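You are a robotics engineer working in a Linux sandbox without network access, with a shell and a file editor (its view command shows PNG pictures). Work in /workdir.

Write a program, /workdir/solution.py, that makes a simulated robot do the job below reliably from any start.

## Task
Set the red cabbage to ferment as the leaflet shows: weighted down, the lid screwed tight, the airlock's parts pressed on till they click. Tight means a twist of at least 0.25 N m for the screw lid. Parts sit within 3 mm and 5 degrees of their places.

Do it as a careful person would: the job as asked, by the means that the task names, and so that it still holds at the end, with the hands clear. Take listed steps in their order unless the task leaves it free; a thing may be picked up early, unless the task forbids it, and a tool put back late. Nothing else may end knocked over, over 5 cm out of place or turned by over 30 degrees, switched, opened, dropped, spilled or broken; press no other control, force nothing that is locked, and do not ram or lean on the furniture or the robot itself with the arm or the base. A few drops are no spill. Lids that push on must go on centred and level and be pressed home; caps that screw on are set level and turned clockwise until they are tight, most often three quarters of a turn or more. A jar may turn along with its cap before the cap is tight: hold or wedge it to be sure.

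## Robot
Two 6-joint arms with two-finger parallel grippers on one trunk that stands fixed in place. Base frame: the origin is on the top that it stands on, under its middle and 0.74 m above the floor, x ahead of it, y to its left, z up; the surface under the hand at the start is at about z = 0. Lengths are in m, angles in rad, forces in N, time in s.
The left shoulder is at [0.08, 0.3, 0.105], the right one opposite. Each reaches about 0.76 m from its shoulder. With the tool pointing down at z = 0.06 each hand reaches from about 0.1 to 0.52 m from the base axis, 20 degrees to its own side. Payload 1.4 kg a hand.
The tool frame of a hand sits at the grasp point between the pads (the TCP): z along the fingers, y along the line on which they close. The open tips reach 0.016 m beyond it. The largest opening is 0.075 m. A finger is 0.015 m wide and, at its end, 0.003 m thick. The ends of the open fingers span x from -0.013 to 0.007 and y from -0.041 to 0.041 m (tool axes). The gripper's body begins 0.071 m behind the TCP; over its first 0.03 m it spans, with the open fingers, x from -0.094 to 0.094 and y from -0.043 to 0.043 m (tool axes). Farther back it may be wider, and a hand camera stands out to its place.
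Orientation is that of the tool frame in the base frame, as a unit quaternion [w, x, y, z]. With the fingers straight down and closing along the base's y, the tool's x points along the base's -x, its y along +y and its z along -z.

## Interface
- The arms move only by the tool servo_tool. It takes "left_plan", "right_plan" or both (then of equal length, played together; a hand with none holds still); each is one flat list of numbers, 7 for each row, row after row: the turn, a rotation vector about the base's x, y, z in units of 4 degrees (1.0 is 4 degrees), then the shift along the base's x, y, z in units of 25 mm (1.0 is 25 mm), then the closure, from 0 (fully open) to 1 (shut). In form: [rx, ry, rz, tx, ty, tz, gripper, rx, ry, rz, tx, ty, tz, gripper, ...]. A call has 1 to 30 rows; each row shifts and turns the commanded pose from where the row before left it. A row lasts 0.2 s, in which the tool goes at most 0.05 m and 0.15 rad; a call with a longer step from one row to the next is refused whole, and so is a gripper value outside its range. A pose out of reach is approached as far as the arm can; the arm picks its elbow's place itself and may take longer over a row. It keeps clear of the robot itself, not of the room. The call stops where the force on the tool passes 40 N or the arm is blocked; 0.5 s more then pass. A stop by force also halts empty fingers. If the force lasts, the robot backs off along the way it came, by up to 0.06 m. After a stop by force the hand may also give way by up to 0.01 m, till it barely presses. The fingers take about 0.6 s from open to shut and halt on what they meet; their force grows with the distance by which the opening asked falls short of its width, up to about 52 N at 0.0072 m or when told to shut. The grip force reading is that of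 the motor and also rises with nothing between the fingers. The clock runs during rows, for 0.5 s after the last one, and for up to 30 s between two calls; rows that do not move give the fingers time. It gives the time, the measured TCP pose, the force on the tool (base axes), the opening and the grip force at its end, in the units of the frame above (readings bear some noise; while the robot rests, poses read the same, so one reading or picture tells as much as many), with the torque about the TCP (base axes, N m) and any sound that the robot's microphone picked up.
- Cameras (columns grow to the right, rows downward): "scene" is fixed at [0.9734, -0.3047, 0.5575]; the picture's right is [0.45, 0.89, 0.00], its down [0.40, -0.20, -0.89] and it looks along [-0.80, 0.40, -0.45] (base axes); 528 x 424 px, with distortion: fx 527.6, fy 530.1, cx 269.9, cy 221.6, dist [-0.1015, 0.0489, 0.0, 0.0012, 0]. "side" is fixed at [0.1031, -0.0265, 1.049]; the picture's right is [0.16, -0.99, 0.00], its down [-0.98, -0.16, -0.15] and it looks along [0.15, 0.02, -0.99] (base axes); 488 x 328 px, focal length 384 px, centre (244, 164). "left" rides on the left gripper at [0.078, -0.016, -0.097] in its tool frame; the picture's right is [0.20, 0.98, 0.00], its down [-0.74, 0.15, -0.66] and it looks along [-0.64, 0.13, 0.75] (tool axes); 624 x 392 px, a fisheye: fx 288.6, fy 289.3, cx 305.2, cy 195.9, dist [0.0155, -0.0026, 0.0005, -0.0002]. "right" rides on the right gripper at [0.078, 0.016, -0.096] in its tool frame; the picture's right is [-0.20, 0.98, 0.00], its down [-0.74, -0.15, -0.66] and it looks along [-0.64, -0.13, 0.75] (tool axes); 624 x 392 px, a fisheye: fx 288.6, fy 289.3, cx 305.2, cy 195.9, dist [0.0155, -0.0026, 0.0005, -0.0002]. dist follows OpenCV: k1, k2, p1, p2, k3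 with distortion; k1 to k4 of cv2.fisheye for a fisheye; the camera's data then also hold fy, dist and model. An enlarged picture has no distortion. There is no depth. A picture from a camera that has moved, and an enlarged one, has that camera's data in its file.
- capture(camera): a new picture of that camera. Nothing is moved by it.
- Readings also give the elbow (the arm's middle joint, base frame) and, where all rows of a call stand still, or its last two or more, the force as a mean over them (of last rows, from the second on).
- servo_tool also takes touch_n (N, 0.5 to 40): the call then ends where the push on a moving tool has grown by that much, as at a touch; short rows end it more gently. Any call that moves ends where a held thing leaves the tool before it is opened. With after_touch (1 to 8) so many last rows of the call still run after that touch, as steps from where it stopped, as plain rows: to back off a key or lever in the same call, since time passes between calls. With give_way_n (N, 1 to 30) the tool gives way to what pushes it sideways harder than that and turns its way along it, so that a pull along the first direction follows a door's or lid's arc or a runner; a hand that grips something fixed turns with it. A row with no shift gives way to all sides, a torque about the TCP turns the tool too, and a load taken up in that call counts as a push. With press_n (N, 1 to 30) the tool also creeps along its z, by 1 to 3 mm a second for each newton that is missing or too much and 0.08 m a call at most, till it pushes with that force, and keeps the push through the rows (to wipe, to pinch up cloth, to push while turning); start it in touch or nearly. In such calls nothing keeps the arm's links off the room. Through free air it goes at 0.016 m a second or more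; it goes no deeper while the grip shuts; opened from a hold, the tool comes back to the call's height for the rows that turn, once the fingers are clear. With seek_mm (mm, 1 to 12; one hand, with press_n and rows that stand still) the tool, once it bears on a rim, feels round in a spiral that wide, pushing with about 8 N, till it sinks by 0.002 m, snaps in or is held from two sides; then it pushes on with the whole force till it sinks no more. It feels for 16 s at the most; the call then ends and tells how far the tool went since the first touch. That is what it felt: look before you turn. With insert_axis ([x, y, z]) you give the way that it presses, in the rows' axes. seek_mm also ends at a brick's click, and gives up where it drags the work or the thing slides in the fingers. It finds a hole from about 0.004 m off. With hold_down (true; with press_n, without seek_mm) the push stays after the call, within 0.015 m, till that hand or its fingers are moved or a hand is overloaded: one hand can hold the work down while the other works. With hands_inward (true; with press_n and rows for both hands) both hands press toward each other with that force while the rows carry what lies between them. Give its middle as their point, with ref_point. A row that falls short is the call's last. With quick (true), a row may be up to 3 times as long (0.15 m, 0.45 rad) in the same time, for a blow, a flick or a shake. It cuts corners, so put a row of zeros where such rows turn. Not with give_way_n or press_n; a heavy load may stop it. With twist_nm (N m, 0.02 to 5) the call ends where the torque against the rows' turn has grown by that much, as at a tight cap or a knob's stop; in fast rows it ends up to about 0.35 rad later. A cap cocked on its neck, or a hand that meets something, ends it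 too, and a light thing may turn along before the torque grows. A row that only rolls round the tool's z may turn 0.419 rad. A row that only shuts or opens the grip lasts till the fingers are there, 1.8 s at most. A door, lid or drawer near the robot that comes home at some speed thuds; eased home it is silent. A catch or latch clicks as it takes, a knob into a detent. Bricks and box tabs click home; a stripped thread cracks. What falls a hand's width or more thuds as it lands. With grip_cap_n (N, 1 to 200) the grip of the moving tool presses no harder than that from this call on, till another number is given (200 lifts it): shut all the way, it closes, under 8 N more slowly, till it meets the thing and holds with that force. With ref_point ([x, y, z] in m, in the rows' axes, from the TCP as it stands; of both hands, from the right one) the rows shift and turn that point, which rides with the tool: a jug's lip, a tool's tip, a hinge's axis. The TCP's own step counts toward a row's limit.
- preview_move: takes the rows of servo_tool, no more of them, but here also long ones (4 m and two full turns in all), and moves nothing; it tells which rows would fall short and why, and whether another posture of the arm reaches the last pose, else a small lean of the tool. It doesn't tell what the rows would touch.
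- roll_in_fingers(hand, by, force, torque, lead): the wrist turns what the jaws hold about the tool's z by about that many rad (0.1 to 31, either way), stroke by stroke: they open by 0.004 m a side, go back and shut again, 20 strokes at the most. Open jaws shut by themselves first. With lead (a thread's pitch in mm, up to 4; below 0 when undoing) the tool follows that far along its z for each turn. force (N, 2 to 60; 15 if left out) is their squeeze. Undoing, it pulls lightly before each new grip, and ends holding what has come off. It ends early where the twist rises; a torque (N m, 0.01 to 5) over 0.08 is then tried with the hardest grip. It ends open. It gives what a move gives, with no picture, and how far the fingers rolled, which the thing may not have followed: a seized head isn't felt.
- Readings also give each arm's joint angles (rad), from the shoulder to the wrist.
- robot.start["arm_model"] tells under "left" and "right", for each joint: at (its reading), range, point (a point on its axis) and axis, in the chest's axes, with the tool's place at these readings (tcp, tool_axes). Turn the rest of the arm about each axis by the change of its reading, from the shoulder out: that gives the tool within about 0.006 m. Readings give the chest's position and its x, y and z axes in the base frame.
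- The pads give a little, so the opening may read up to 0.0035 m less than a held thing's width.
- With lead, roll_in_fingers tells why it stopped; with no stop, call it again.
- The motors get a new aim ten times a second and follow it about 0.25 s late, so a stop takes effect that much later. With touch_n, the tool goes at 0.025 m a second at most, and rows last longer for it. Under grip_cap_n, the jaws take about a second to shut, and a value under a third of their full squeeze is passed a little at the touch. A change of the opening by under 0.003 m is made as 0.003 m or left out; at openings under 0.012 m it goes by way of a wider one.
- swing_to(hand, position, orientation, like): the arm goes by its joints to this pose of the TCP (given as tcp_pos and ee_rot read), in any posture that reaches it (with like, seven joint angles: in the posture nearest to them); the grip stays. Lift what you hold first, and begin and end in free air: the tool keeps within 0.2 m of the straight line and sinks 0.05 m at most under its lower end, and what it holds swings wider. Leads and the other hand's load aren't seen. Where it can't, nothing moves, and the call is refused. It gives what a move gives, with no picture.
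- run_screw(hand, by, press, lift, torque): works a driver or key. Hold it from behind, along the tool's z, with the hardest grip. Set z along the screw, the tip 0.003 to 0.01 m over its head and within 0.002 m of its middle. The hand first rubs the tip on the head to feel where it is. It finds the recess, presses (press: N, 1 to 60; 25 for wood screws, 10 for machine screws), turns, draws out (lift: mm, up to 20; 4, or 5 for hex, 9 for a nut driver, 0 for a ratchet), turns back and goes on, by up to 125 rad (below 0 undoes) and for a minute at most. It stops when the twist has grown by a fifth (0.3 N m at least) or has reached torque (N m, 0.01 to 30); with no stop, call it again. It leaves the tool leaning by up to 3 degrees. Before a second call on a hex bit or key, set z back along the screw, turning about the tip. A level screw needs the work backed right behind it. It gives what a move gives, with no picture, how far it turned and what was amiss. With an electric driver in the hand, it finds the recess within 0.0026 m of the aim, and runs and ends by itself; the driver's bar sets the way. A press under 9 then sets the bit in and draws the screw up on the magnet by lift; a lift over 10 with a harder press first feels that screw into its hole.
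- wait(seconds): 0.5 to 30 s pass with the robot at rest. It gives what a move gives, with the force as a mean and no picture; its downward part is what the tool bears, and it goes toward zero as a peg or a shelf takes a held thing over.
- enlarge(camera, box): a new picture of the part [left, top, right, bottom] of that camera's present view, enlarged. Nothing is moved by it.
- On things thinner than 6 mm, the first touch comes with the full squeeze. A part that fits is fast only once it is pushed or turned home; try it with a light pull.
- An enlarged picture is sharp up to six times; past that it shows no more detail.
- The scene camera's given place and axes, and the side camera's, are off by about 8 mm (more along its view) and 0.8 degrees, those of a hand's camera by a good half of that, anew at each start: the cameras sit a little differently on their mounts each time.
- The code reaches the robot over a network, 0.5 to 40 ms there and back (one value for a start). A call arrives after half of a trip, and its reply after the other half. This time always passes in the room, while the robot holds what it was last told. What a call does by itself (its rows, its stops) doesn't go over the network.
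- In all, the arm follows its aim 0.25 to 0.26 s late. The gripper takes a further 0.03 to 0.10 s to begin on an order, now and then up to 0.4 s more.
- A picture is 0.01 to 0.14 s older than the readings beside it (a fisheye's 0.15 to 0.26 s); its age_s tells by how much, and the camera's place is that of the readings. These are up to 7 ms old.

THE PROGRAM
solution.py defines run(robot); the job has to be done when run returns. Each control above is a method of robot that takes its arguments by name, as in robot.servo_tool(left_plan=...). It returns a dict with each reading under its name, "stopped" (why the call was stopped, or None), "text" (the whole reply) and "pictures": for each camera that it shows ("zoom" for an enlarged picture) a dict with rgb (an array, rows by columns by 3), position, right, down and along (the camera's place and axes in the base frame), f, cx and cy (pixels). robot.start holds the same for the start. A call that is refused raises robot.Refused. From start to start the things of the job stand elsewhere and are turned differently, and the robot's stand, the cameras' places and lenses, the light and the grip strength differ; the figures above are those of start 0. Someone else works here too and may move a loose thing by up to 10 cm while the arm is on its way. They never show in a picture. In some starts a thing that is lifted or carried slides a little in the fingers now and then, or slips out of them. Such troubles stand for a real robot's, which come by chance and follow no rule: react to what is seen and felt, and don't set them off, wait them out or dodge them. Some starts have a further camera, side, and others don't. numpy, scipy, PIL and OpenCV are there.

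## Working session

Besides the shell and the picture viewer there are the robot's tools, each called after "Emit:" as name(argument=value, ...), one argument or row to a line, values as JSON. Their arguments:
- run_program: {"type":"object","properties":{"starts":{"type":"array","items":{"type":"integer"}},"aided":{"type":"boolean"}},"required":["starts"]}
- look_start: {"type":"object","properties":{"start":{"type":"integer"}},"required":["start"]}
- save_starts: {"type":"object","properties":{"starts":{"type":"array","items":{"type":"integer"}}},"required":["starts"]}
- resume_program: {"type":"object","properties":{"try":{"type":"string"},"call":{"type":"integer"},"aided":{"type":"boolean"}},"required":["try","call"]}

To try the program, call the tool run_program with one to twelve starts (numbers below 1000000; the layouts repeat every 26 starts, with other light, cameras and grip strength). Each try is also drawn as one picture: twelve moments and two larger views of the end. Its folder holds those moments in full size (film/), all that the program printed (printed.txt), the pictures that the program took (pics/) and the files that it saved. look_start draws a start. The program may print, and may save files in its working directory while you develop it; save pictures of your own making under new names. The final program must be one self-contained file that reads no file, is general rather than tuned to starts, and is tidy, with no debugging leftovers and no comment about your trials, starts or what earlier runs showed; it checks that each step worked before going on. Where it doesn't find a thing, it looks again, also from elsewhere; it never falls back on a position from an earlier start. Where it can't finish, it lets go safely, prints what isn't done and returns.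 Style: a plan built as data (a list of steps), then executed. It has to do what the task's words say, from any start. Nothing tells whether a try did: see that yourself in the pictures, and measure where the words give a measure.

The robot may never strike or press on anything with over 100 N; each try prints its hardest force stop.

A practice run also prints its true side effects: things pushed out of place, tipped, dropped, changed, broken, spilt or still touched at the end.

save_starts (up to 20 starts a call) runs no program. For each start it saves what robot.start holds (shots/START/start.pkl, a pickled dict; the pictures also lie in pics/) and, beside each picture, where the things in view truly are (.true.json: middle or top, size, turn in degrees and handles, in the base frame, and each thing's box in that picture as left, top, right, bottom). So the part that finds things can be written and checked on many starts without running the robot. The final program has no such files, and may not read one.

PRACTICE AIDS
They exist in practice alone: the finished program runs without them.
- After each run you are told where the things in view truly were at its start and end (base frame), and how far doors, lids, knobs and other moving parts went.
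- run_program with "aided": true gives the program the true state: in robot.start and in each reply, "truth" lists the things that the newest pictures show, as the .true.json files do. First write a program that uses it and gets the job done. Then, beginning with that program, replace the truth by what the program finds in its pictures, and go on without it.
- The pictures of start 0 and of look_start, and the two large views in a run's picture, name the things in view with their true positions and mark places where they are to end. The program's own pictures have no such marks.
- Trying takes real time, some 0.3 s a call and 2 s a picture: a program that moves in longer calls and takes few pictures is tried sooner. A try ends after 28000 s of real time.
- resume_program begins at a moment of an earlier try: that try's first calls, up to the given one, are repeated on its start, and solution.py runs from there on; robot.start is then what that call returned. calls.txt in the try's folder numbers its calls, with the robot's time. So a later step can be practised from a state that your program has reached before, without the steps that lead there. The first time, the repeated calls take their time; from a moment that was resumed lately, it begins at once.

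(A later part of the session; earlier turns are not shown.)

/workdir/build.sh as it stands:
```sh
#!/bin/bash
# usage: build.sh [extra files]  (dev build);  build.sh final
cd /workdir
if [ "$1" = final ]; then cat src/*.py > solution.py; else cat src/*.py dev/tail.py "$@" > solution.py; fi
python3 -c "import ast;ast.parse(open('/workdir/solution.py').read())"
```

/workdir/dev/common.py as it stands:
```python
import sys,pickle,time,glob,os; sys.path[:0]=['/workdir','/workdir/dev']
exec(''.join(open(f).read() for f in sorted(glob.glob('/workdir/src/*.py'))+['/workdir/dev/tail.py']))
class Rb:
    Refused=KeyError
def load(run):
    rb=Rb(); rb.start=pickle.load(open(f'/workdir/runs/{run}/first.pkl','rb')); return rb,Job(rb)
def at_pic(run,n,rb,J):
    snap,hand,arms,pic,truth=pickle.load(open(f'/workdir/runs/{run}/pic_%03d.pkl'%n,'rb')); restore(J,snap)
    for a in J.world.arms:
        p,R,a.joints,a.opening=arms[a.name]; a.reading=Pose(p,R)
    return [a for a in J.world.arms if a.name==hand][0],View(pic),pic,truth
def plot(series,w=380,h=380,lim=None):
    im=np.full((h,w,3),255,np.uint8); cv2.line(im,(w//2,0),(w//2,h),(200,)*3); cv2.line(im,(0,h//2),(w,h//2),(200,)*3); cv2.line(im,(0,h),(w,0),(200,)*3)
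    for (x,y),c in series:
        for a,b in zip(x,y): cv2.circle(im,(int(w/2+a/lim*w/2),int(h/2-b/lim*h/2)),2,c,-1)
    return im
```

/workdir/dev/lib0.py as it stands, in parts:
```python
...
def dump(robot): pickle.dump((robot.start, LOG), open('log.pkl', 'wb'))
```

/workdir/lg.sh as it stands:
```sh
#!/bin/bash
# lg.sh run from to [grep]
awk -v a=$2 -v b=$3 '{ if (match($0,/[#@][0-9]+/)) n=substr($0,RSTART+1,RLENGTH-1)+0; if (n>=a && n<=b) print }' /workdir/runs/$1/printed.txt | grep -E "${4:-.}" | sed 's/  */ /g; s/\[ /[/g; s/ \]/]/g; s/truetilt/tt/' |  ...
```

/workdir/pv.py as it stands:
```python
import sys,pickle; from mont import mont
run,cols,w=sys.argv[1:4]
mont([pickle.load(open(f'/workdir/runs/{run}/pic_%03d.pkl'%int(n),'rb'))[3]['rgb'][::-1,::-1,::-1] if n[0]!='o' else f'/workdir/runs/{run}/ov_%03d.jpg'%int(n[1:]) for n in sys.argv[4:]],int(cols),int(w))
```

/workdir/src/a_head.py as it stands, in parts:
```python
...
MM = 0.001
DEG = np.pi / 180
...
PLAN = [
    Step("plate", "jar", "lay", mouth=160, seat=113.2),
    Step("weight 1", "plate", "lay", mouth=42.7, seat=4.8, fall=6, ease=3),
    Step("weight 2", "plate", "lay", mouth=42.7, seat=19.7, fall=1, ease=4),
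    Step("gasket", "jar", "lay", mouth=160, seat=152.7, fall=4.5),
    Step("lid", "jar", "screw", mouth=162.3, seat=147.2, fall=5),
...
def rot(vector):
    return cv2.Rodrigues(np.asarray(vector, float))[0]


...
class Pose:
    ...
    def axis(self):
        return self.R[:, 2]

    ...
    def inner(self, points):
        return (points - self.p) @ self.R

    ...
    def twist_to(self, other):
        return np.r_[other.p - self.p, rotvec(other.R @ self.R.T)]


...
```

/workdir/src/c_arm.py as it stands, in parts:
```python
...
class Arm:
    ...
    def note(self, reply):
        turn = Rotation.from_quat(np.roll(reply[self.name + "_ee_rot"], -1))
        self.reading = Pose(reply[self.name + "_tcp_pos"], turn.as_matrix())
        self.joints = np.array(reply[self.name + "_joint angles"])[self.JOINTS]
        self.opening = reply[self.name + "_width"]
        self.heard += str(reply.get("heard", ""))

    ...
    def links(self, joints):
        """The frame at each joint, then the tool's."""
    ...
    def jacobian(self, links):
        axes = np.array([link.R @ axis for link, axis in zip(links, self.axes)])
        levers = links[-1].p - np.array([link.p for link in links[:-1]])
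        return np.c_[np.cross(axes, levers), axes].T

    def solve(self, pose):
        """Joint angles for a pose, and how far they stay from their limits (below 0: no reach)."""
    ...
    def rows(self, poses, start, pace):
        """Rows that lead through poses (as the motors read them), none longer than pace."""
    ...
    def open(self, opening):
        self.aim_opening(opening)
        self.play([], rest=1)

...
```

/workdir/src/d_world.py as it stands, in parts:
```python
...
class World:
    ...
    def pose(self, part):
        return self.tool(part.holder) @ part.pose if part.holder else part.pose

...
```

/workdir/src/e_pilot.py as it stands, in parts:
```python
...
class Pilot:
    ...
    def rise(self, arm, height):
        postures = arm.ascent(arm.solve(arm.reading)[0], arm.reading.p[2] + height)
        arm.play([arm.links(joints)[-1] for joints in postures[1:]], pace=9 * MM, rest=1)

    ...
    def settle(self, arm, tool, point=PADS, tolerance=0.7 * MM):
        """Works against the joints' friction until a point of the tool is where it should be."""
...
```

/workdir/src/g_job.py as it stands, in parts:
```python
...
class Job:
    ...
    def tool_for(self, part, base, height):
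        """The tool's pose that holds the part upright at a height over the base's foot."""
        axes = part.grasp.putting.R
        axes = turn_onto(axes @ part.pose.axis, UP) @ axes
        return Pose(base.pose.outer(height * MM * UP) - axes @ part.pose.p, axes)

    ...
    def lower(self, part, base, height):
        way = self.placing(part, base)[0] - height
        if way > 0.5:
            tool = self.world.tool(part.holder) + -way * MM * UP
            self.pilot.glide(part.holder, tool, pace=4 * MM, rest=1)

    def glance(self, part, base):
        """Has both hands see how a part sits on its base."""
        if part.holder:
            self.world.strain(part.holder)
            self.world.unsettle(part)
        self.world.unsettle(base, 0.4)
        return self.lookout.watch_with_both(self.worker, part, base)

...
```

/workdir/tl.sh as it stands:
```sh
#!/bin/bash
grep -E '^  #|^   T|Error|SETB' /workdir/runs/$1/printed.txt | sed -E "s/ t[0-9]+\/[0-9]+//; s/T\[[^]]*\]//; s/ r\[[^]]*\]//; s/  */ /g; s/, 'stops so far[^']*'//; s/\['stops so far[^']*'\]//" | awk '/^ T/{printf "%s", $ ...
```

View /workdir/pics/m.png

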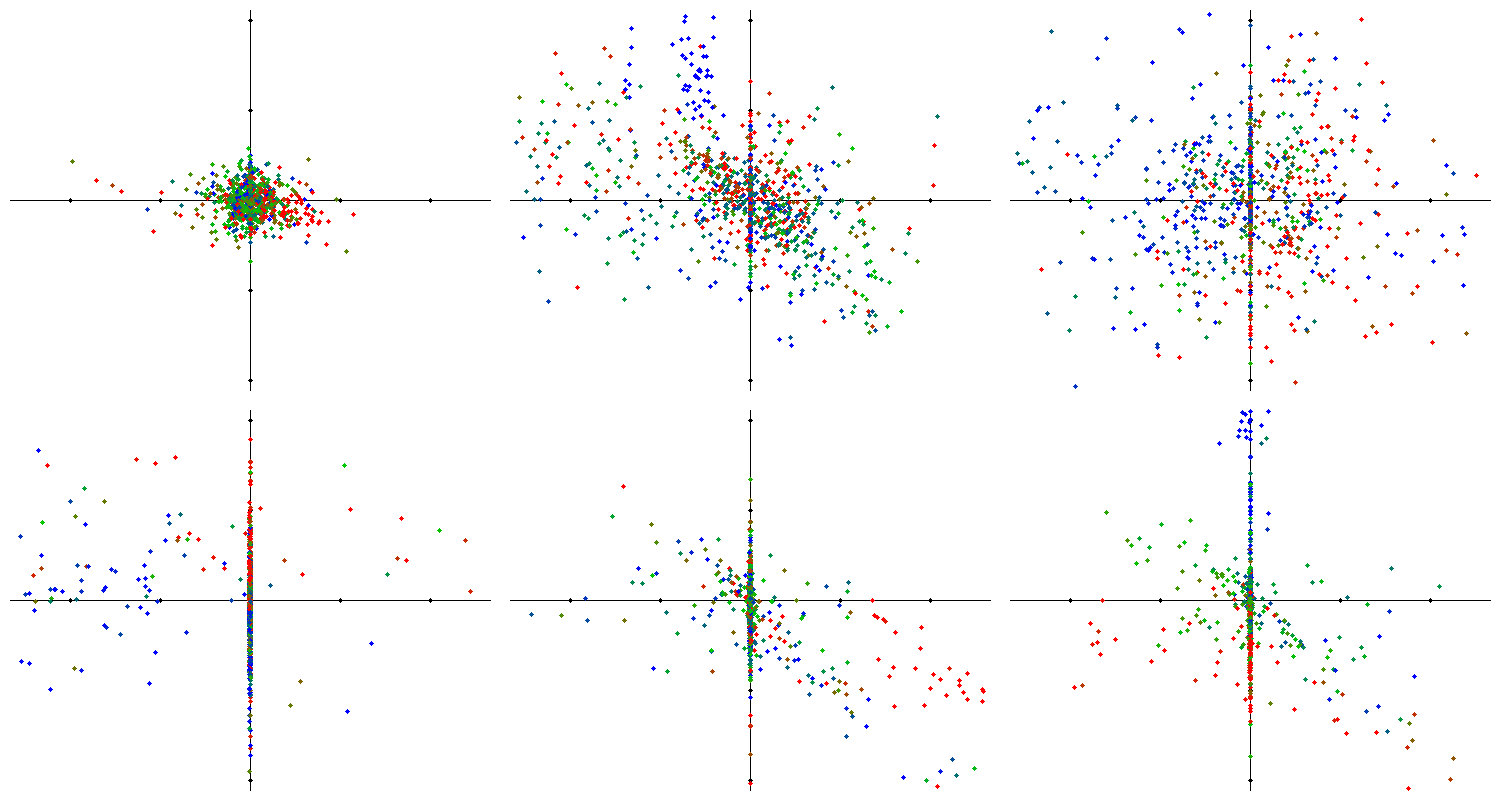

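```bash
cd /workdir && cat > dev/fric.py <<'E'
from common import *
np.set_printoptions(precision=2)
D=[]
for d in sorted(glob.glob('/workdir/runs/01[69]*')):
    r=Rb(); r.start=pickle.load(open(d+'/first.pkl','rb')); arms={h:Arm(r,h) for h in ('left','right')}
    H={h:[] for h in arms}
    for n,name,k,rep in pickle.load(open(d+'/calls.pkl','rb')):
        if name!='servo_tool': continue
        h='left' if 'left_plan' in k else 'right'; a=arms[h]; rows=np.reshape(k[h+'_plan'],(-1,7))
        P0=a.reading; q0=a.joints; w0=a.opening; a.note(rep); J=a.jacobian(a.links((q0+a.joints)/2))
        tw=np.c_[rows[:,3:6]*.025,rows[:,:3]*4*DEG]
        cmd=np.linalg.solve(J,tw.sum(0)); got=np.linalg.solve(J,P0.twist_to(a.reading))
        tau=a.jacobian(a.links(a.joints)).T@np.r_[rep[h+'_wrist_force'],rep[h+'_torque']]
        ok=np.abs(cmd).max()<0.1 and np.abs(rep[h+'_wrist_force']).max()<7.5 and abs(w0-a.opening)<.002 and np.abs(tw.sum(0)[3:]).max()<2.5*DEG
        H[h].append(dict(cmd=cmd,got=got,tau=tau,ok=ok,n=n,rows=len(rows),J=J,d=d,z=a.reading.p[2],t=rep['clock']))
    for h in H:
        for p,c in zip(H[h],H[h][1:]):
            if c['ok'] and p['ok']: D.append((p,c))
pickle.dump(D,open('/tmp/fric.pkl','wb'))
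for name,sel in (('nudge',lambda p,c:c['rows']==1 and c['n']==p['n']+1),('multi',lambda p,c:c['rows']>1)):
    E=[(p,c) for p,c in D if sel(p,c) and c['z']>.17]; print(name,len(E))
    for j in range(6):
        X=np.array([[c['cmd'][j]*1e3,np.sign(c['cmd'][j])*(abs(c['cmd'][j])>3e-4),p['tau'][j],p['cmd'][j]*1e3,(p['got']-p['cmd'])[j]*1e3,1] for p,c in E]); y=np.array([(c['got']-c['cmd'])[j]*1e3 for p,c in E])
        b=np.linalg.lstsq(X,y,rcond=None)[0]
        X2=np.c_[X,[c['tau'][j] for p,c in E]]; b2=np.linalg.lstsq(X2,y,rcond=None)[0]
        print(j,'cmd,sgn,tau0,pcmd,perr,1',b,'sd %.2f -> %.2f'%(y.std(),(y-X@b).std()),' with tau1',b2,'%.2f'%(y-X2@b2).std())
    Y=np.array([(c['got']-c['cmd']) for p,c in E]); print(np.corrcoef(Y.T)[1:4,1:4])
    print('cart',np.array([c['J']@(c['got']-c['cmd']) for p,c in E]).std(0)*1e3)
E
cd dev; export OMP_NUM_THREADS=1; python3 fric.py
```

```text
nudge 413
0 cmd,sgn,tau0,pcmd,perr,1 [-0.33  0.19 -0.13  0.05 -0.29 -0.05] sd 1.41 -> 1.33  with tau1 [-0.35  0.19 -0.12  0.05 -0.3  -0.02 -0.44] 1.32
1 cmd,sgn,tau0,pcmd,perr,1 [-0.29 -0.5  -0.19  0.08 -0.08  0.52] sd 3.65 -> 3.28  with tau1 [-0.33 -0.73 -0.13  0.09 -0.08  0.23  1.49] 3.02
2 cmd,sgn,tau0,pcmd,perr,1 [ 0.19 -0.7  -0.39  0.01 -0.32  0.18] sd 6.70 -> 6.10  with tau1 [ 0.05 -1.6  -0.03  0.01 -0.3   0.3  -1.45] 5.73
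3 cmd,sgn,tau0,pcmd,perr,1 [-1.85  6.84  0.14  0.04 -0.01 -0.33] sd 3.55 -> 3.41  with tau1 [-2.63  7.59  0.15  0.04 -0.01 -0.34  0.19] 3.40
4 cmd,sgn,tau0,pcmd,perr,1 [-8.17 -0.   -0.04  0.06 -0.07 -0.2 ] sd 1.68 -> 1.64  with tau1 [-8.13  0.   -0.08  0.06 -0.07 -0.2   0.2 ] 1.64
5 cmd,sgn,tau0,pcmd,perr,1 [-21.29   0.    -1.45   0.08   0.    -0.14] sd 1.70 -> 1.62  with tau1 [-18.21   0.    -1.33   0.07  -0.01  -0.1   -1.71] 1.60
[[ 1.   -0.72  0.57]
 [-0.72  1.   -0.54]
 [ 0.57 -0.54  1.  ]]
cart [0.74 0.77 1.43 3.83 3.36 1.68]
multi 219
0 cmd,sgn,tau0,pcmd,perr,1 [-0.2  -0.04 -0.42 -0.01 -0.34 -0.04] sd 1.75 -> 1.67  with tau1 [-0.26 -0.03 -0.35 -0.03 -0.36 -0.1  -1.  ] 1.64
1 cmd,sgn,tau0,pcmd,perr,1 [-0.11  0.02  0.8   0.11 -0.25  1.8 ] sd 5.41 -> 4.51  with tau1 [-0.13 -0.49  0.57  0.13 -0.24  1.9   1.09] 4.45
2 cmd,sgn,tau0,pcmd,perr,1 [ 0.    0.17 -1.05  0.   -0.39 -3.44] sd 7.32 -> 6.38  with tau1 [-0.01 -0.78 -1.01  0.   -0.37 -3.63 -0.93] 6.33
3 cmd,sgn,tau0,pcmd,perr,1 [-0.03 -1.55  1.6   0.06 -0.03  3.11] sd 7.13 -> 6.17  with tau1 [-0.04 -1.6   1.6   0.06 -0.03  3.17  0.16] 6.17
4 cmd,sgn,tau0,pcmd,perr,1 [-0.54 -0.91 -2.31  0.16 -0.16 -0.13] sd 3.48 -> 2.49  with tau1 [-0.56 -0.88 -3.22  0.18 -0.15 -0.14  2.17] 2.48
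5 cmd,sgn,tau0,pcmd,perr,1 [-0.55 -0.22 -5.34  0.14  0.14 -0.41] sd 4.13 -> 2.67  with tau1 [-0.5  -0.26 -5.82  0.15  0.15 -0.34  3.18] 2.64
[[ 1.   -0.79  0.75]
 [-0.79  1.   -0.76]
 [ 0.75 -0.76  1.  ]]
cart [0.8  0.8  1.52 5.95 4.54 4.28]
```

```bash
cd /workdir && grep -E '@320 l lid' runs/019_start11/printed.txt | sed 's/.*truetilt//'; cat > dev/x.py <<'E'
RESUME=[('019_start21',338),('019_start15',288)]
def experiment(job, spy):
    w=job.world; part=w.parts['bung']; base=w.parts['lid']; arm=job.worker; step=PLAN[6]
    def tell(tag):
        T={t['name'][-4:].strip():t for t in spy.truth}; P=w.pose(part)
        print('   T',tag,'z',round(T['bung']['centre'][2]*1e3),'rel',(T['bung']['yaw']-T['lid']['yaw'])%90,'t',T['bung']['tilt'],T['lid']['tilt'], base.pose.inner(P.p)*1e3, P.axis[:2]/DEG)
    put=part.grasp.putting
    for turn in (0,0,0,-14,-14,-14,20,20,20):
        part.grasp.putting=Pose(R=rot([0,0,turn*DEG]))@put
        job.pilot.settle(arm, job.tool_for(part, base, step.mouth+4), part.pose.p, 2*MM)
        job.glance(part, base)
        job.pilot.settle(arm, job.tool_for(part, base, step.mouth+2), part.pose.p, .8*MM); tell('OVER')
        job.lower(part, base, step.mouth-7); tell('pre')
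        job.glance(part, base); tell('IN')
        job.pilot.rise(arm, 10*MM)
        job.glance(part, base)
E
./build.sh dev/x.py
```

```text
 0 yaw 128.0
```

Emit:
resume_program(
  try="019_start15",
  call=288,
  aided=true,
)

```text
start 15: the program ran to its end; ended at 408 s after 99 calls; force stops 0; side effects: kraut bung is still touched; picture: runs/024_start15/film.png
truly, at the start (base frame, m): red cabbage jar middle [0.282, 0.052, 0.092], turned -88.0 degrees; press plate middle [0.352, 0.17, 0.034], turned -88.0 degrees; stoneware weight middle [0.365, 0.278, 0.02], turned -88.0 degrees; stoneware weight middle [0.28, 0.275, 0.02], turned -88.0 degrees; silicone gasket middle [0.202, 0.163, 0.017], turned -88.0 degrees; month ring middle [0.188, 0.273, 0.017], turned -88.0 degrees; airlock float middle [0.269, -0.249, 0.028], turned -88.0 degrees; screw lid middle [0.362, -0.199, 0.034], turned -88.0 degrees; rubber bung middle [0.187, -0.176, 0.039], turned -88.0 degrees; airlock cup middle [0.189, -0.233, 0.056], turned -88.0 degrees; airlock cap middle [0.261, -0.168, 0.018], turned -88.0 degrees; airlock block middle [0.188, -0.206, 0.026], turned -88.0 degrees; blue t-shirt middle [0.249, -0.528, 0.044], its own corners (two of the hem, then the upper outer ends) [[0.258, -0.622, 0.003], [0.231, -0.518, 0.002], [0.378, -0.609, 0.012], [0.19, -0.597, 0.001]], the middle of its top edge [0.282, -0.418, 0.005], 12% lying open; cabbage leaflet middle [0.595, -0.073, 0.133], turned -89.0 degrees; folded blue t-shirt middle [0.567, -0.511, 0.009], turned -1.0 degrees; folded blue t-shirt middle [0.572, -0.528, 0.029], turned 1.0 degrees
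truly, at the end (base frame, m): red cabbage jar middle [0.283, 0.05, 0.092], turned -86.0 degrees; press plate middle [0.282, 0.051, 0.146], turned -108.0 degrees; stoneware weight middle [0.281, 0.052, 0.136], turned -127.0 degrees; month ring middle [0.282, 0.05, 0.184], turned -158.0 degrees; airlock float middle [0.269, -0.249, 0.028], turned -88.0 degrees; screw lid middle [0.283, 0.05, 0.181], turned 176.0 degrees; rubber bung middle [0.283, 0.05, 0.218], turned 29.0 degrees; airlock cup middle [0.19, -0.231, 0.056], turned -89.0 degrees; airlock cap middle [0.261, -0.168, 0.018], turned -88.0 degrees; beech work board middle [0.283, 0.02, 0.006], turned -88.0 degrees; airlock block middle [0.189, -0.204, 0.026], turned -89.0 degrees; cabbage leaflet middle [0.595, -0.073, 0.133], turned -89.0 degrees
------------------------------------------------------------------------------------------------------------------------------------------------------------------------------------------------------------------------------------------------------------------------------------------------------------------------------------------------------------------------------------------------------------------------------------------------------------------------------------------------------------------------------------------------------------------------------------------------------------------------------------------------------------------------------------------------------------------------------------------------------------------------------------------------------------------------------------------------------------------------------------------------------------------------------------------------------------------------------------------------------------------------------------------------------------------------------------------------------------------------------------------------------------------------------------------------------------------------------------------------------------------------------------------------------------------------------------------------------------------------------------------------------------------------------------------------------------------------------------------------------------------------------------------------------------------------------------------------------------------------------------------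---------------------------------------------------------------------------------------------------------------------------------------------------------------------------------------------------------------------------------------------------------------------------------------------------------------------------------------------------------------------------------------------------------------------------------------------------------------------------------------------------------------------------------------------------------------------------------------------------------------------------------------------------------------------------------------------------------------------------------------------------------------------------------------------------------------------------------------------------------------------------------------------------------------------------------------------------------
```

```bash
cd /workdir; ./tl.sh 024_start15 | grep -E ' T |Err|SETB'
```

```text
 #292 r n1 d[-0.6 1.1 -0.1] -> [282.1 45.5 239.7] w25.0/30 F[1.2 1.1 0. ]  T OVER z 218 rel 14.0 t 0 0 [-0.6 -0. 46.3] [-0.5 -0.1]
 #293 r n4 d[ 0.1 0. -9.5] -> [281.8 46.5 234.6] w25.0/30 F[2.9 0.7 9.2]  T pre z 214 rel 14.0 t 1 0 [-0.8 1.2 41.2] [-0.7 -0.6] T IN z 214 rel 14.0 t 1 0 [-0. -0.1 42. ] [-0.5 -0.8]
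 #303 r n1 d[ 0.5 -0.7 -0.4] -> [282.7 45.1 239. ] w25.0/30 F[0.2 1.3 2.5]  T OVER z 218 rel 14.0 t 1 0 [-0.1 -0.5 45.7] [0.4 0.5]
 #304 r n4 d[ 0.1 0. -8.9] -> [283.5 45.6 234.4] w25.0/29 F[ 0.6 2.1 10. ]  T pre z 214 rel 13.0 t 1 0 [ 0.9 0.2 41.2] [-0.1 0. ] T IN z 214 rel 13.0 t 1 0 [ 0.3 0.2 41.8] [-0.3 -0.7]
 #307 r n3 d[-0.2 -0.3 9.7] -> [282.8 45.3 239. ] w25.0/30 F[-2. -3.8 -5.3]  T OVER z 218 rel 13.0 t 0 0 [-0.2 -0.7 45.8] [-0.1 0. ]
 #312 r n4 d[ 0.1 0. -9. ] -> [283. 45.7 234.5] w25.0/30 F[1.7 1.6 8.9]  T pre z 214 rel 13.0 t 1 0 [ 0.5 0.2 41.4] [-0.3 -0.4] T IN z 214 rel 13.0 t 1 0 [ 0.2 0.2 41.8] [-0.5 -1. ]
 #321 r n1 d[-1.7 -0. -2.5] -> [281.7 46.3 239.3] w25.0/30 F[-2.2 -3.6 -4.3]  T OVER z 218 rel 89.0 t 1 0 [ 0.3 -0.3 46.8] [-0.1 -0.3]
 #322 r n4 d[ 0.1 -0. -10. ] -> [281.9 46.3 231.3] w25.0/31 F[ 1.3 1.5 10.5]  T pre z 211 rel 89.0 t 1 0 [ 0.5 -0.1 38.8] [-0.2 -0.6] T IN z 211 rel 89.0 t 1 0 [ 0.2 -0.1 39.2] [-0.4 -1.1]
 #328 r n1 d[-0.9 -0.5 3.3] -> [281.1 46.3 238.5] w25.0/30 F[ 0.4 -0.9 -2.5]  T OVER z 217 rel 89.0 t 1 0 [-0. 0.1 45.2] [-0.7 -0.5]
 #331 r n4 d[ 0.1 -0. -8.5] -> [280.8 46. 233.5] w25.0/30 F[1.9 4.4 6.8]  T pre z 213 rel 89.0 t 2 0 [-0.2 0. 40.3] [-0.9 -0.7] T IN z 213 rel 89.0 t 2 0 [ 0.3 0. 40.9] [-1.4 -1.9]
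 #343 r n1 d[-0.3 -0.9 0.4] -> [282.6 46.2 237.9] w25.0/30 F[0.7 3.2 2.4]  T OVER z 217 rel 89.0 t 1 0 [ 0.5 0.4 45.3] [-0.3 0.6]
 #344 r n4 d[ 0. 0. -8.4] -> [283.1 45.5 232.1] w25.0/30 F[1.6 3.7 9.6]  T pre z 212 rel 89.0 t 1 0 [ 1.1 -0.1 39.5] [-0.6 0.2] T IN z 212 rel 89.0 t 1 0 [ 0.3 -0. 39.8] [-1.1 -0.4]
 #360 r n1 d[-1. -0.7 -1.8] -> [284.6 46.5 240.8] w25.0/30 F[2.2 1.7 4.4]  T OVER z 219 rel 33.0 t 1 0 [-0.3 1. 46.7] [0.8 0.1]
 #361 r n4 d[ -0. 0. -10.] -> [284.7 45.7 228.9] w25.0/30 F[3.9 6.3 4.8]  T pre z 207 rel 33.0 t 1 0 [-0.4 -0.1 34.9] [1.1 0.5] T IN z 207 rel 33.0 t 1 0 [ 0.1 -1.2 34.7] [1.3 0.6]
 #367 r n1 d[-1.8 -1.9 -0.5] -> [284. 46.3 239.9] w25.0/30 F[5. 5.8 5.2]  T OVER z 217 rel 33.0 t 1 0 [ 0.7 0.1 45.7] [ 0.7 -0.2]
 #370 r n4 d[ 0.2 -0. -8.9] -> [284.2 45.4 232.1] w25.0/30 F[4. 4.9 4.8]  T pre z 210 rel 33.0 t 1 0 [ 1.5 -0.4 38.2] [ 0.5 -0.4] T IN z 210 rel 33.0 t 1 0 [ 0.2 -1. 38.5] [ 0.8 -0.3]
 #379 r n1 d[-1.2 0.4 -0.1] -> [283.5 46. 238.9] w25.0/30 F[-4.4 -5.4 -5.9]  T OVER z 217 rel 33.0 t 1 0 [ 0.2 0. 45.6] [ 1.1 -0. ]
 #380 r n4 d[ 0.1 -0. -8.8] -> [283.3 46.2 228.5] w25.0/30 F[5.3 6. 4.3]  T pre z 206 rel 33.0 t 1 0 [-0.2 0.1 35.1] [1.4 0.3] T IN z 206 rel 33.0 t 1 0 [-0.4 -0.7 33.9] [1.7 0.4]
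```

```bash
cd /workdir && python3 - <<'E'
import pickle
for run,a,b in (('019_start2',240,370),('019_start17',268,360),('019_start18',283,395),('019_start15',230,370),('023_start21',0,400),('024_start15',0,400),('019_start11',255,330)):
    c=pickle.load(open(f'/workdir/runs/{run}/calls.pkl','rb')); last=None; out=[]
    for n,name,k,r in c:
        if a<=n<=b and r.get('truth') and name=='servo_tool':
            T={t['name'].split()[-1]:t for t in r['truth']}
            if all(x in T for x in ('jar','lid','bung')):
                v=(int(T['jar']['yaw']),int(T['lid']['yaw']))
                if v!=last: out.append(f"{n}:j{v[0]} l-j{(v[1]-v[0])%360} b{int(T['bung']['yaw']-v[1])%90} T{r['right_torque'][2]} |")
                last=v
    print(run,' '.join(out[:16]))
E
```

```text
019_start2 240:j-90 l-j249 b21 T-0.05 | 242:j-90 l-j250 b20 T-0.07 | 244:j-92 l-j219 b53 T-0.16 | 245:j-91 l-j219 b52 T-0.08 |
019_start17 268:j-87 l-j304 b56 T-0.01 | 269:j-87 l-j305 b55 T-0.06 | 271:j-85 l-j271 b87 T-0.39 | 272:j-84 l-j270 b87 T-0.07 |
019_start18 283:j-89 l-j299 b61 T-0.08 | 286:j-92 l-j268 b5 T-0.54 | 341:j-88 l-j268 b14 T-0.04 |
019_start15 231:j-88 l-j295 b65 T-0.11 | 234:j-86 l-j261 b7 T-0.51 | 235:j-86 l-j262 b6 T-0.1 | 297:j-87 l-j261 b85 T0.06 | 324:j-89 l-j263 b70 T-0.01 | 370:j-90 l-j263 b3 T0.07 |
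023_start21 342:j-98 l-j234 b44 T0.03 | 352:j-93 l-j234 b12 T0.05 | 355:j-92 l-j234 b11 T-0.01 |
024_start15 292:j-86 l-j262 b14 T0.03 |
019_start11 255:j-91 l-j253 b17 T0.02 | 258:j-92 l-j220 b51 T-0.32 |
```

```bash
cd /workdir && W=180 ./lg.sh 019_start2 372 391 | grep -v -E '^==|^!!|^Setb'; python3 pv.py 019_start2 4 390 o379 o386 o387 o391
```

```text
 #372 preview_move every row is in reach None
 grasp right tilt 45 spin 2
 #373 t452/1308 r n22 d[-19.5 -294.8 -221.8] r[-0.3 2.3 -48.1] -> [335.3 -225.3 88.5] w38.2/0 F[-0.1 1.5 1.9] T[-0.05, 0.07, 0.07] ['stops so far: 1, the hardest at 41 N']
 @374 r float ok s0.82 x3 tw[-3.7 -0.7 -3.5][-0.2 -0. -0.7] at[334.3 -231.9 11.9] lean[0. 0.] err[-3.7 -2.9 -0.6] tt 0 yaw -90.0
 #375 t454/1312 r n5 d[-0.8 -2.2 -23.7] r[-0.1 -1.2 -0.] -> [334.6 -226.9 64.5] w38.2/0 F[-0.8 0.5 2.7] T[0.01, 0.06, 0.06] ['stops so far: 1, the hardest at 41 N']
 @376 r float ok s0.54 x6 tw[0.2 0.7 1.][-2. 0.3 -0.5] at[334.8 -231.6 12.] lean[0. 0.] err[-3.2 -2.6 -0.5] tt 0 yaw -90.0
 #377 t455/1315 r n4 d[0.4 -0.3 -10.4] r[-0.4 -0.2 0.3] -> [335.1 -226.8 53.7] w38.2/0 F[-0.6 0.2 3.] T[0.01, 0.11, -0.01] ['stops so far: 1, the hardest at 41 N']
 #378 t457/1321 r n2 d[0. 0. 0.] r[0. 0. 0.] -> [336.1 -226.8 53.3] w20.3/13 F[-3. -1.7 0.8] T[0.04, 0.09, -0.02] {'grip_cap_n': 12} ['stops so far: 1, the hardest at 41 N']
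 #379 t459/1324 r n3 d[-0.6 -0.2 15.] r[0. -0. 0.] -> [337.1 -226.5 68.2] w20.3/13 F[0.2 -1. -4.2] T[0.06, -0.08, 0.06] ['stops so far: 1, the hardest at 41 N']
 #380 t466/1338 r n30 d[18.3 293.2 259.1] r[-0.6 0.4 48.4] -> [353.1 62.1 327.2] w20.3/13 F[-1.4 -1.2 -0.7] T[-0.05, 0.1, -0.06] ['stops so far: 1, the hardest at 41 N']
 #381 t468/1346 r n7 d[21.2 26.1 -61.2] r[-4.5 3.6 0.] -> [381.1 98.1 274.1] w20.3/12 F[-3.4 -2.9 -1.9] T[0.04, -0.02, -0.01] ['stops so far: 1, the hardest at 41 N']
 @382 l cup ok s0.60 x1 tw[0.1 0.1 -1.8][0.1 0.1 0.4] at[361.1 67.3 195.3] lean[0.2 -0.1] err[-0.7 -1.8 0.8] tt 0 yaw -98.0
 @382 l float MISS s0.36 x36 tw[-0. -10.7 2.7][-2. -2.5 -11.2] at[382.6 91.7 232.2] lean[2.2 2.9] err[5.2 3.5 -24.3] tt 137 yaw -30.0
 @382 l float MISS s0.42 x21 tw[-25.5 -14.9 -7.3][2.6 -0.1 3.9] at[382.6 91.7 232.2] lean[2.2 2.9] err[5.2 3.5 -24.3] tt 137 yaw -30.0
 @383 r float ok s0.48 x13 tw[2.4 2.8 -6.6][5.2 -0.3 1.3] at[379.4 91.1 234.2] lean[6.8 5.3] err[3.3 3.5 -22.5] tt 137 yaw -30.0
 @383 r cup ok s0.57 x1 tw[-1.8 0. -0.2][-0.5 0.1 -0.] at[361.8 66.3 195.2] lean[0.1 -0.1] err[-0.1 -2.8 0.7] tt 0 yaw -98.0
 #384 t471/1367 r n9 d[-22.1 -29.3 43.3] r[5.4 -7. 0.1] -> [352.3 61.5 306.7] w20.3/12 F[4.8 5.6 6.8] T[-0.04, 0.08, 0.02] ['stops so far: 1, the hardest at 41 N']
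 #385 t473/1369 r n4 d[7.7 8. 10.9] r[2.6 -2.6 0.1] -> [360.5 68.3 317.2] w20.3/12 F[1.9 2.6 2.3] T[-0.07, 0.13, -0.04] ['stops so far: 1, the hardest at 41 N']
 @386 l cup ok s0.63 x5 tw[0.2 0.4 -2.1][0.1 0.2 0.9] at[361.5 66.3 195.3] lean[0. -0.3] err[-0.5 -2.9 0.8] tt 1 yaw -96.0
 @386 l float MISS s0.30 x24 tw[-0. -7.5 0.][0.6 0.2 0.4] at[362.2 64.8 276.4] lean[-0.3 -0.1] err[5.2 3.7 -22.1] tt 134 yaw -30.0
 @386 l float MISS s0.47 x31 tw[8.9 -33.4 15.4][4. 3.9 7.1] at[362.2 64.8 276.4] lean[-0.3 -0.1] err[5.2 3.7 -22.1] tt 134 yaw -30.0
 @387 r float MISS s0.09 x3 tw[0.1 0.3 -3.5][0.2 -0. 0.5] at[363.1 65.4 276.2] lean[-0.3 -0.1] err[6. 4.4 -22.3] tt 134 yaw -30.0
 @387 r float MISS s0.09 x0 tw[-0.2 -0.3 -4.9][5.3 -0.8 0.5] at[363.1 65.4 276.2] lean[-0.3 -0.1] err[6. 4.4 -22.3] tt 134 yaw -30.0
 @387 r cup ok s0.60 x5 tw[-0.8 0.6 0.5][-1.1 0.1 0.2] at[361.8 65.9 195.3] lean[-0.1 -0.5] err[-0.3 -3.4 0.8] tt 1 yaw -96.0
 #388 t475/1378 r n2 d[0. 0. 0.] r[0. 0. 0.] -> [360.6 68.3 317.4] w20.3/12 F[2.8 3.2 2.7] T[-0.05, 0.09, -0.05] ['stops so far: 1, the hardest at 41 N']
 #389 t476/1380 r n4 d[-0.5 -0.2 13.7] r[0. 0.2 -0.] -> [360.8 71.2 336.9] w20.3/12 F[-3.3 -6.5 -7.2] T[0.12, -0.02, 0.02] ['stops so far: 1, the hardest at 41 N']
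 @390 l cup ok s0.63 x2 tw[0.6 0.1 -2.][0. 0.1 0.5] at[361.5 66.3 195.3] lean[-0.1 -0.5] err[-0.6 -3. 0.8] tt 1 yaw -96.0
 @390 l float MISS s0.22 x48 tw[0. 9.9 -12.7][1.7 1.2 3.6] at[363. 68.8 296.] lean[-1.1 -0.9] err[4.7 6.5 -22.5] tt 133 yaw -30.0
 @390 l float MISS s0.40 x12 tw[13.5 -17.6 -5.5][0.4 -0.5 -1.3] at[363. 68.8 296.] lean[-1.1 -0.9] err[4.7 6.5 -22.5] tt 133 yaw -30.0
 @391 r float MISS s0.17 x15 tw[-0.7 -5.1 6.8][-8.5 1.6 0.8] at[363.6 68.8 295.5] lean[-1.1 -1.] err[5.3 6.5 -23.] tt 133 yaw -30.0
 @391 r float MISS s-0.02 x0 tw[-0.5 0.2 0.9][-0.3 -0. -1.5] at[363.6 68.8 295.5] lean[-1.1 -1.] err[5.3 6.5 -23.] tt 133 yaw -30.0
 @391 r cup ok s0.59 x2 tw[0.3 -0.6 -0.3][-0.6 0.1 -0.] at[361.1 66.3 195.3] lean[-0.2 -0.6] err[-1.1 -3.1 0.8] tt 1 yaw -96.0[ WARN:0@0.008] global loadsave.cpp:275 findDecoder imread_('/workdir/runs/019_start2/ov_379.jpg'): can't open/read file: check file path/integrity
Traceback (most recent call last):
  File "/workdir/pv.py", line 3, in <module>
    mont([pickle.load(open(f'/workdir/runs/{run}/pic_%03d.pkl'%int(n),'rb'))[3]['rgb'][::-1,::-1,::-1] if n[0]!='o' else f'/workdir/runs/{run}/ov_%03d.jpg'%int(n[1:]) for n in sys.argv[4:]],int(cols),int(w))
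    ~~~~^^^^^^^^^^^^^^^^^^^^^^^^^^^^^^^^^^^^^^^^^^^^^^^^^^^^^^^^^^^^^^^^^^^^^^^^^^^^^^^^^^^^^^^^^^^^^^^^^^^^^^^^^^^^^^^^^^^^^^^^^^^^^^^^^^^^^^^^^^^^^^^^^^^^^^^^^^^^^^^^^^^^^^^^^^^^^^^^^^^^^^^^^^^^^^^^^^^^^^^
  File "/workdir/mont.py", line 6, in mont
    s=min(w/i.shape[1],h/i.shape[0]); i=cv2.resize(i,(int(i.shape[1]*s),int(i.shape[0]*s)),interpolation=cv2.INTER_AREA if s<1 else cv2.INTER_CUBIC)
            ^^^^^^^
AttributeError: 'NoneType' object has no attribute 'shape'
```

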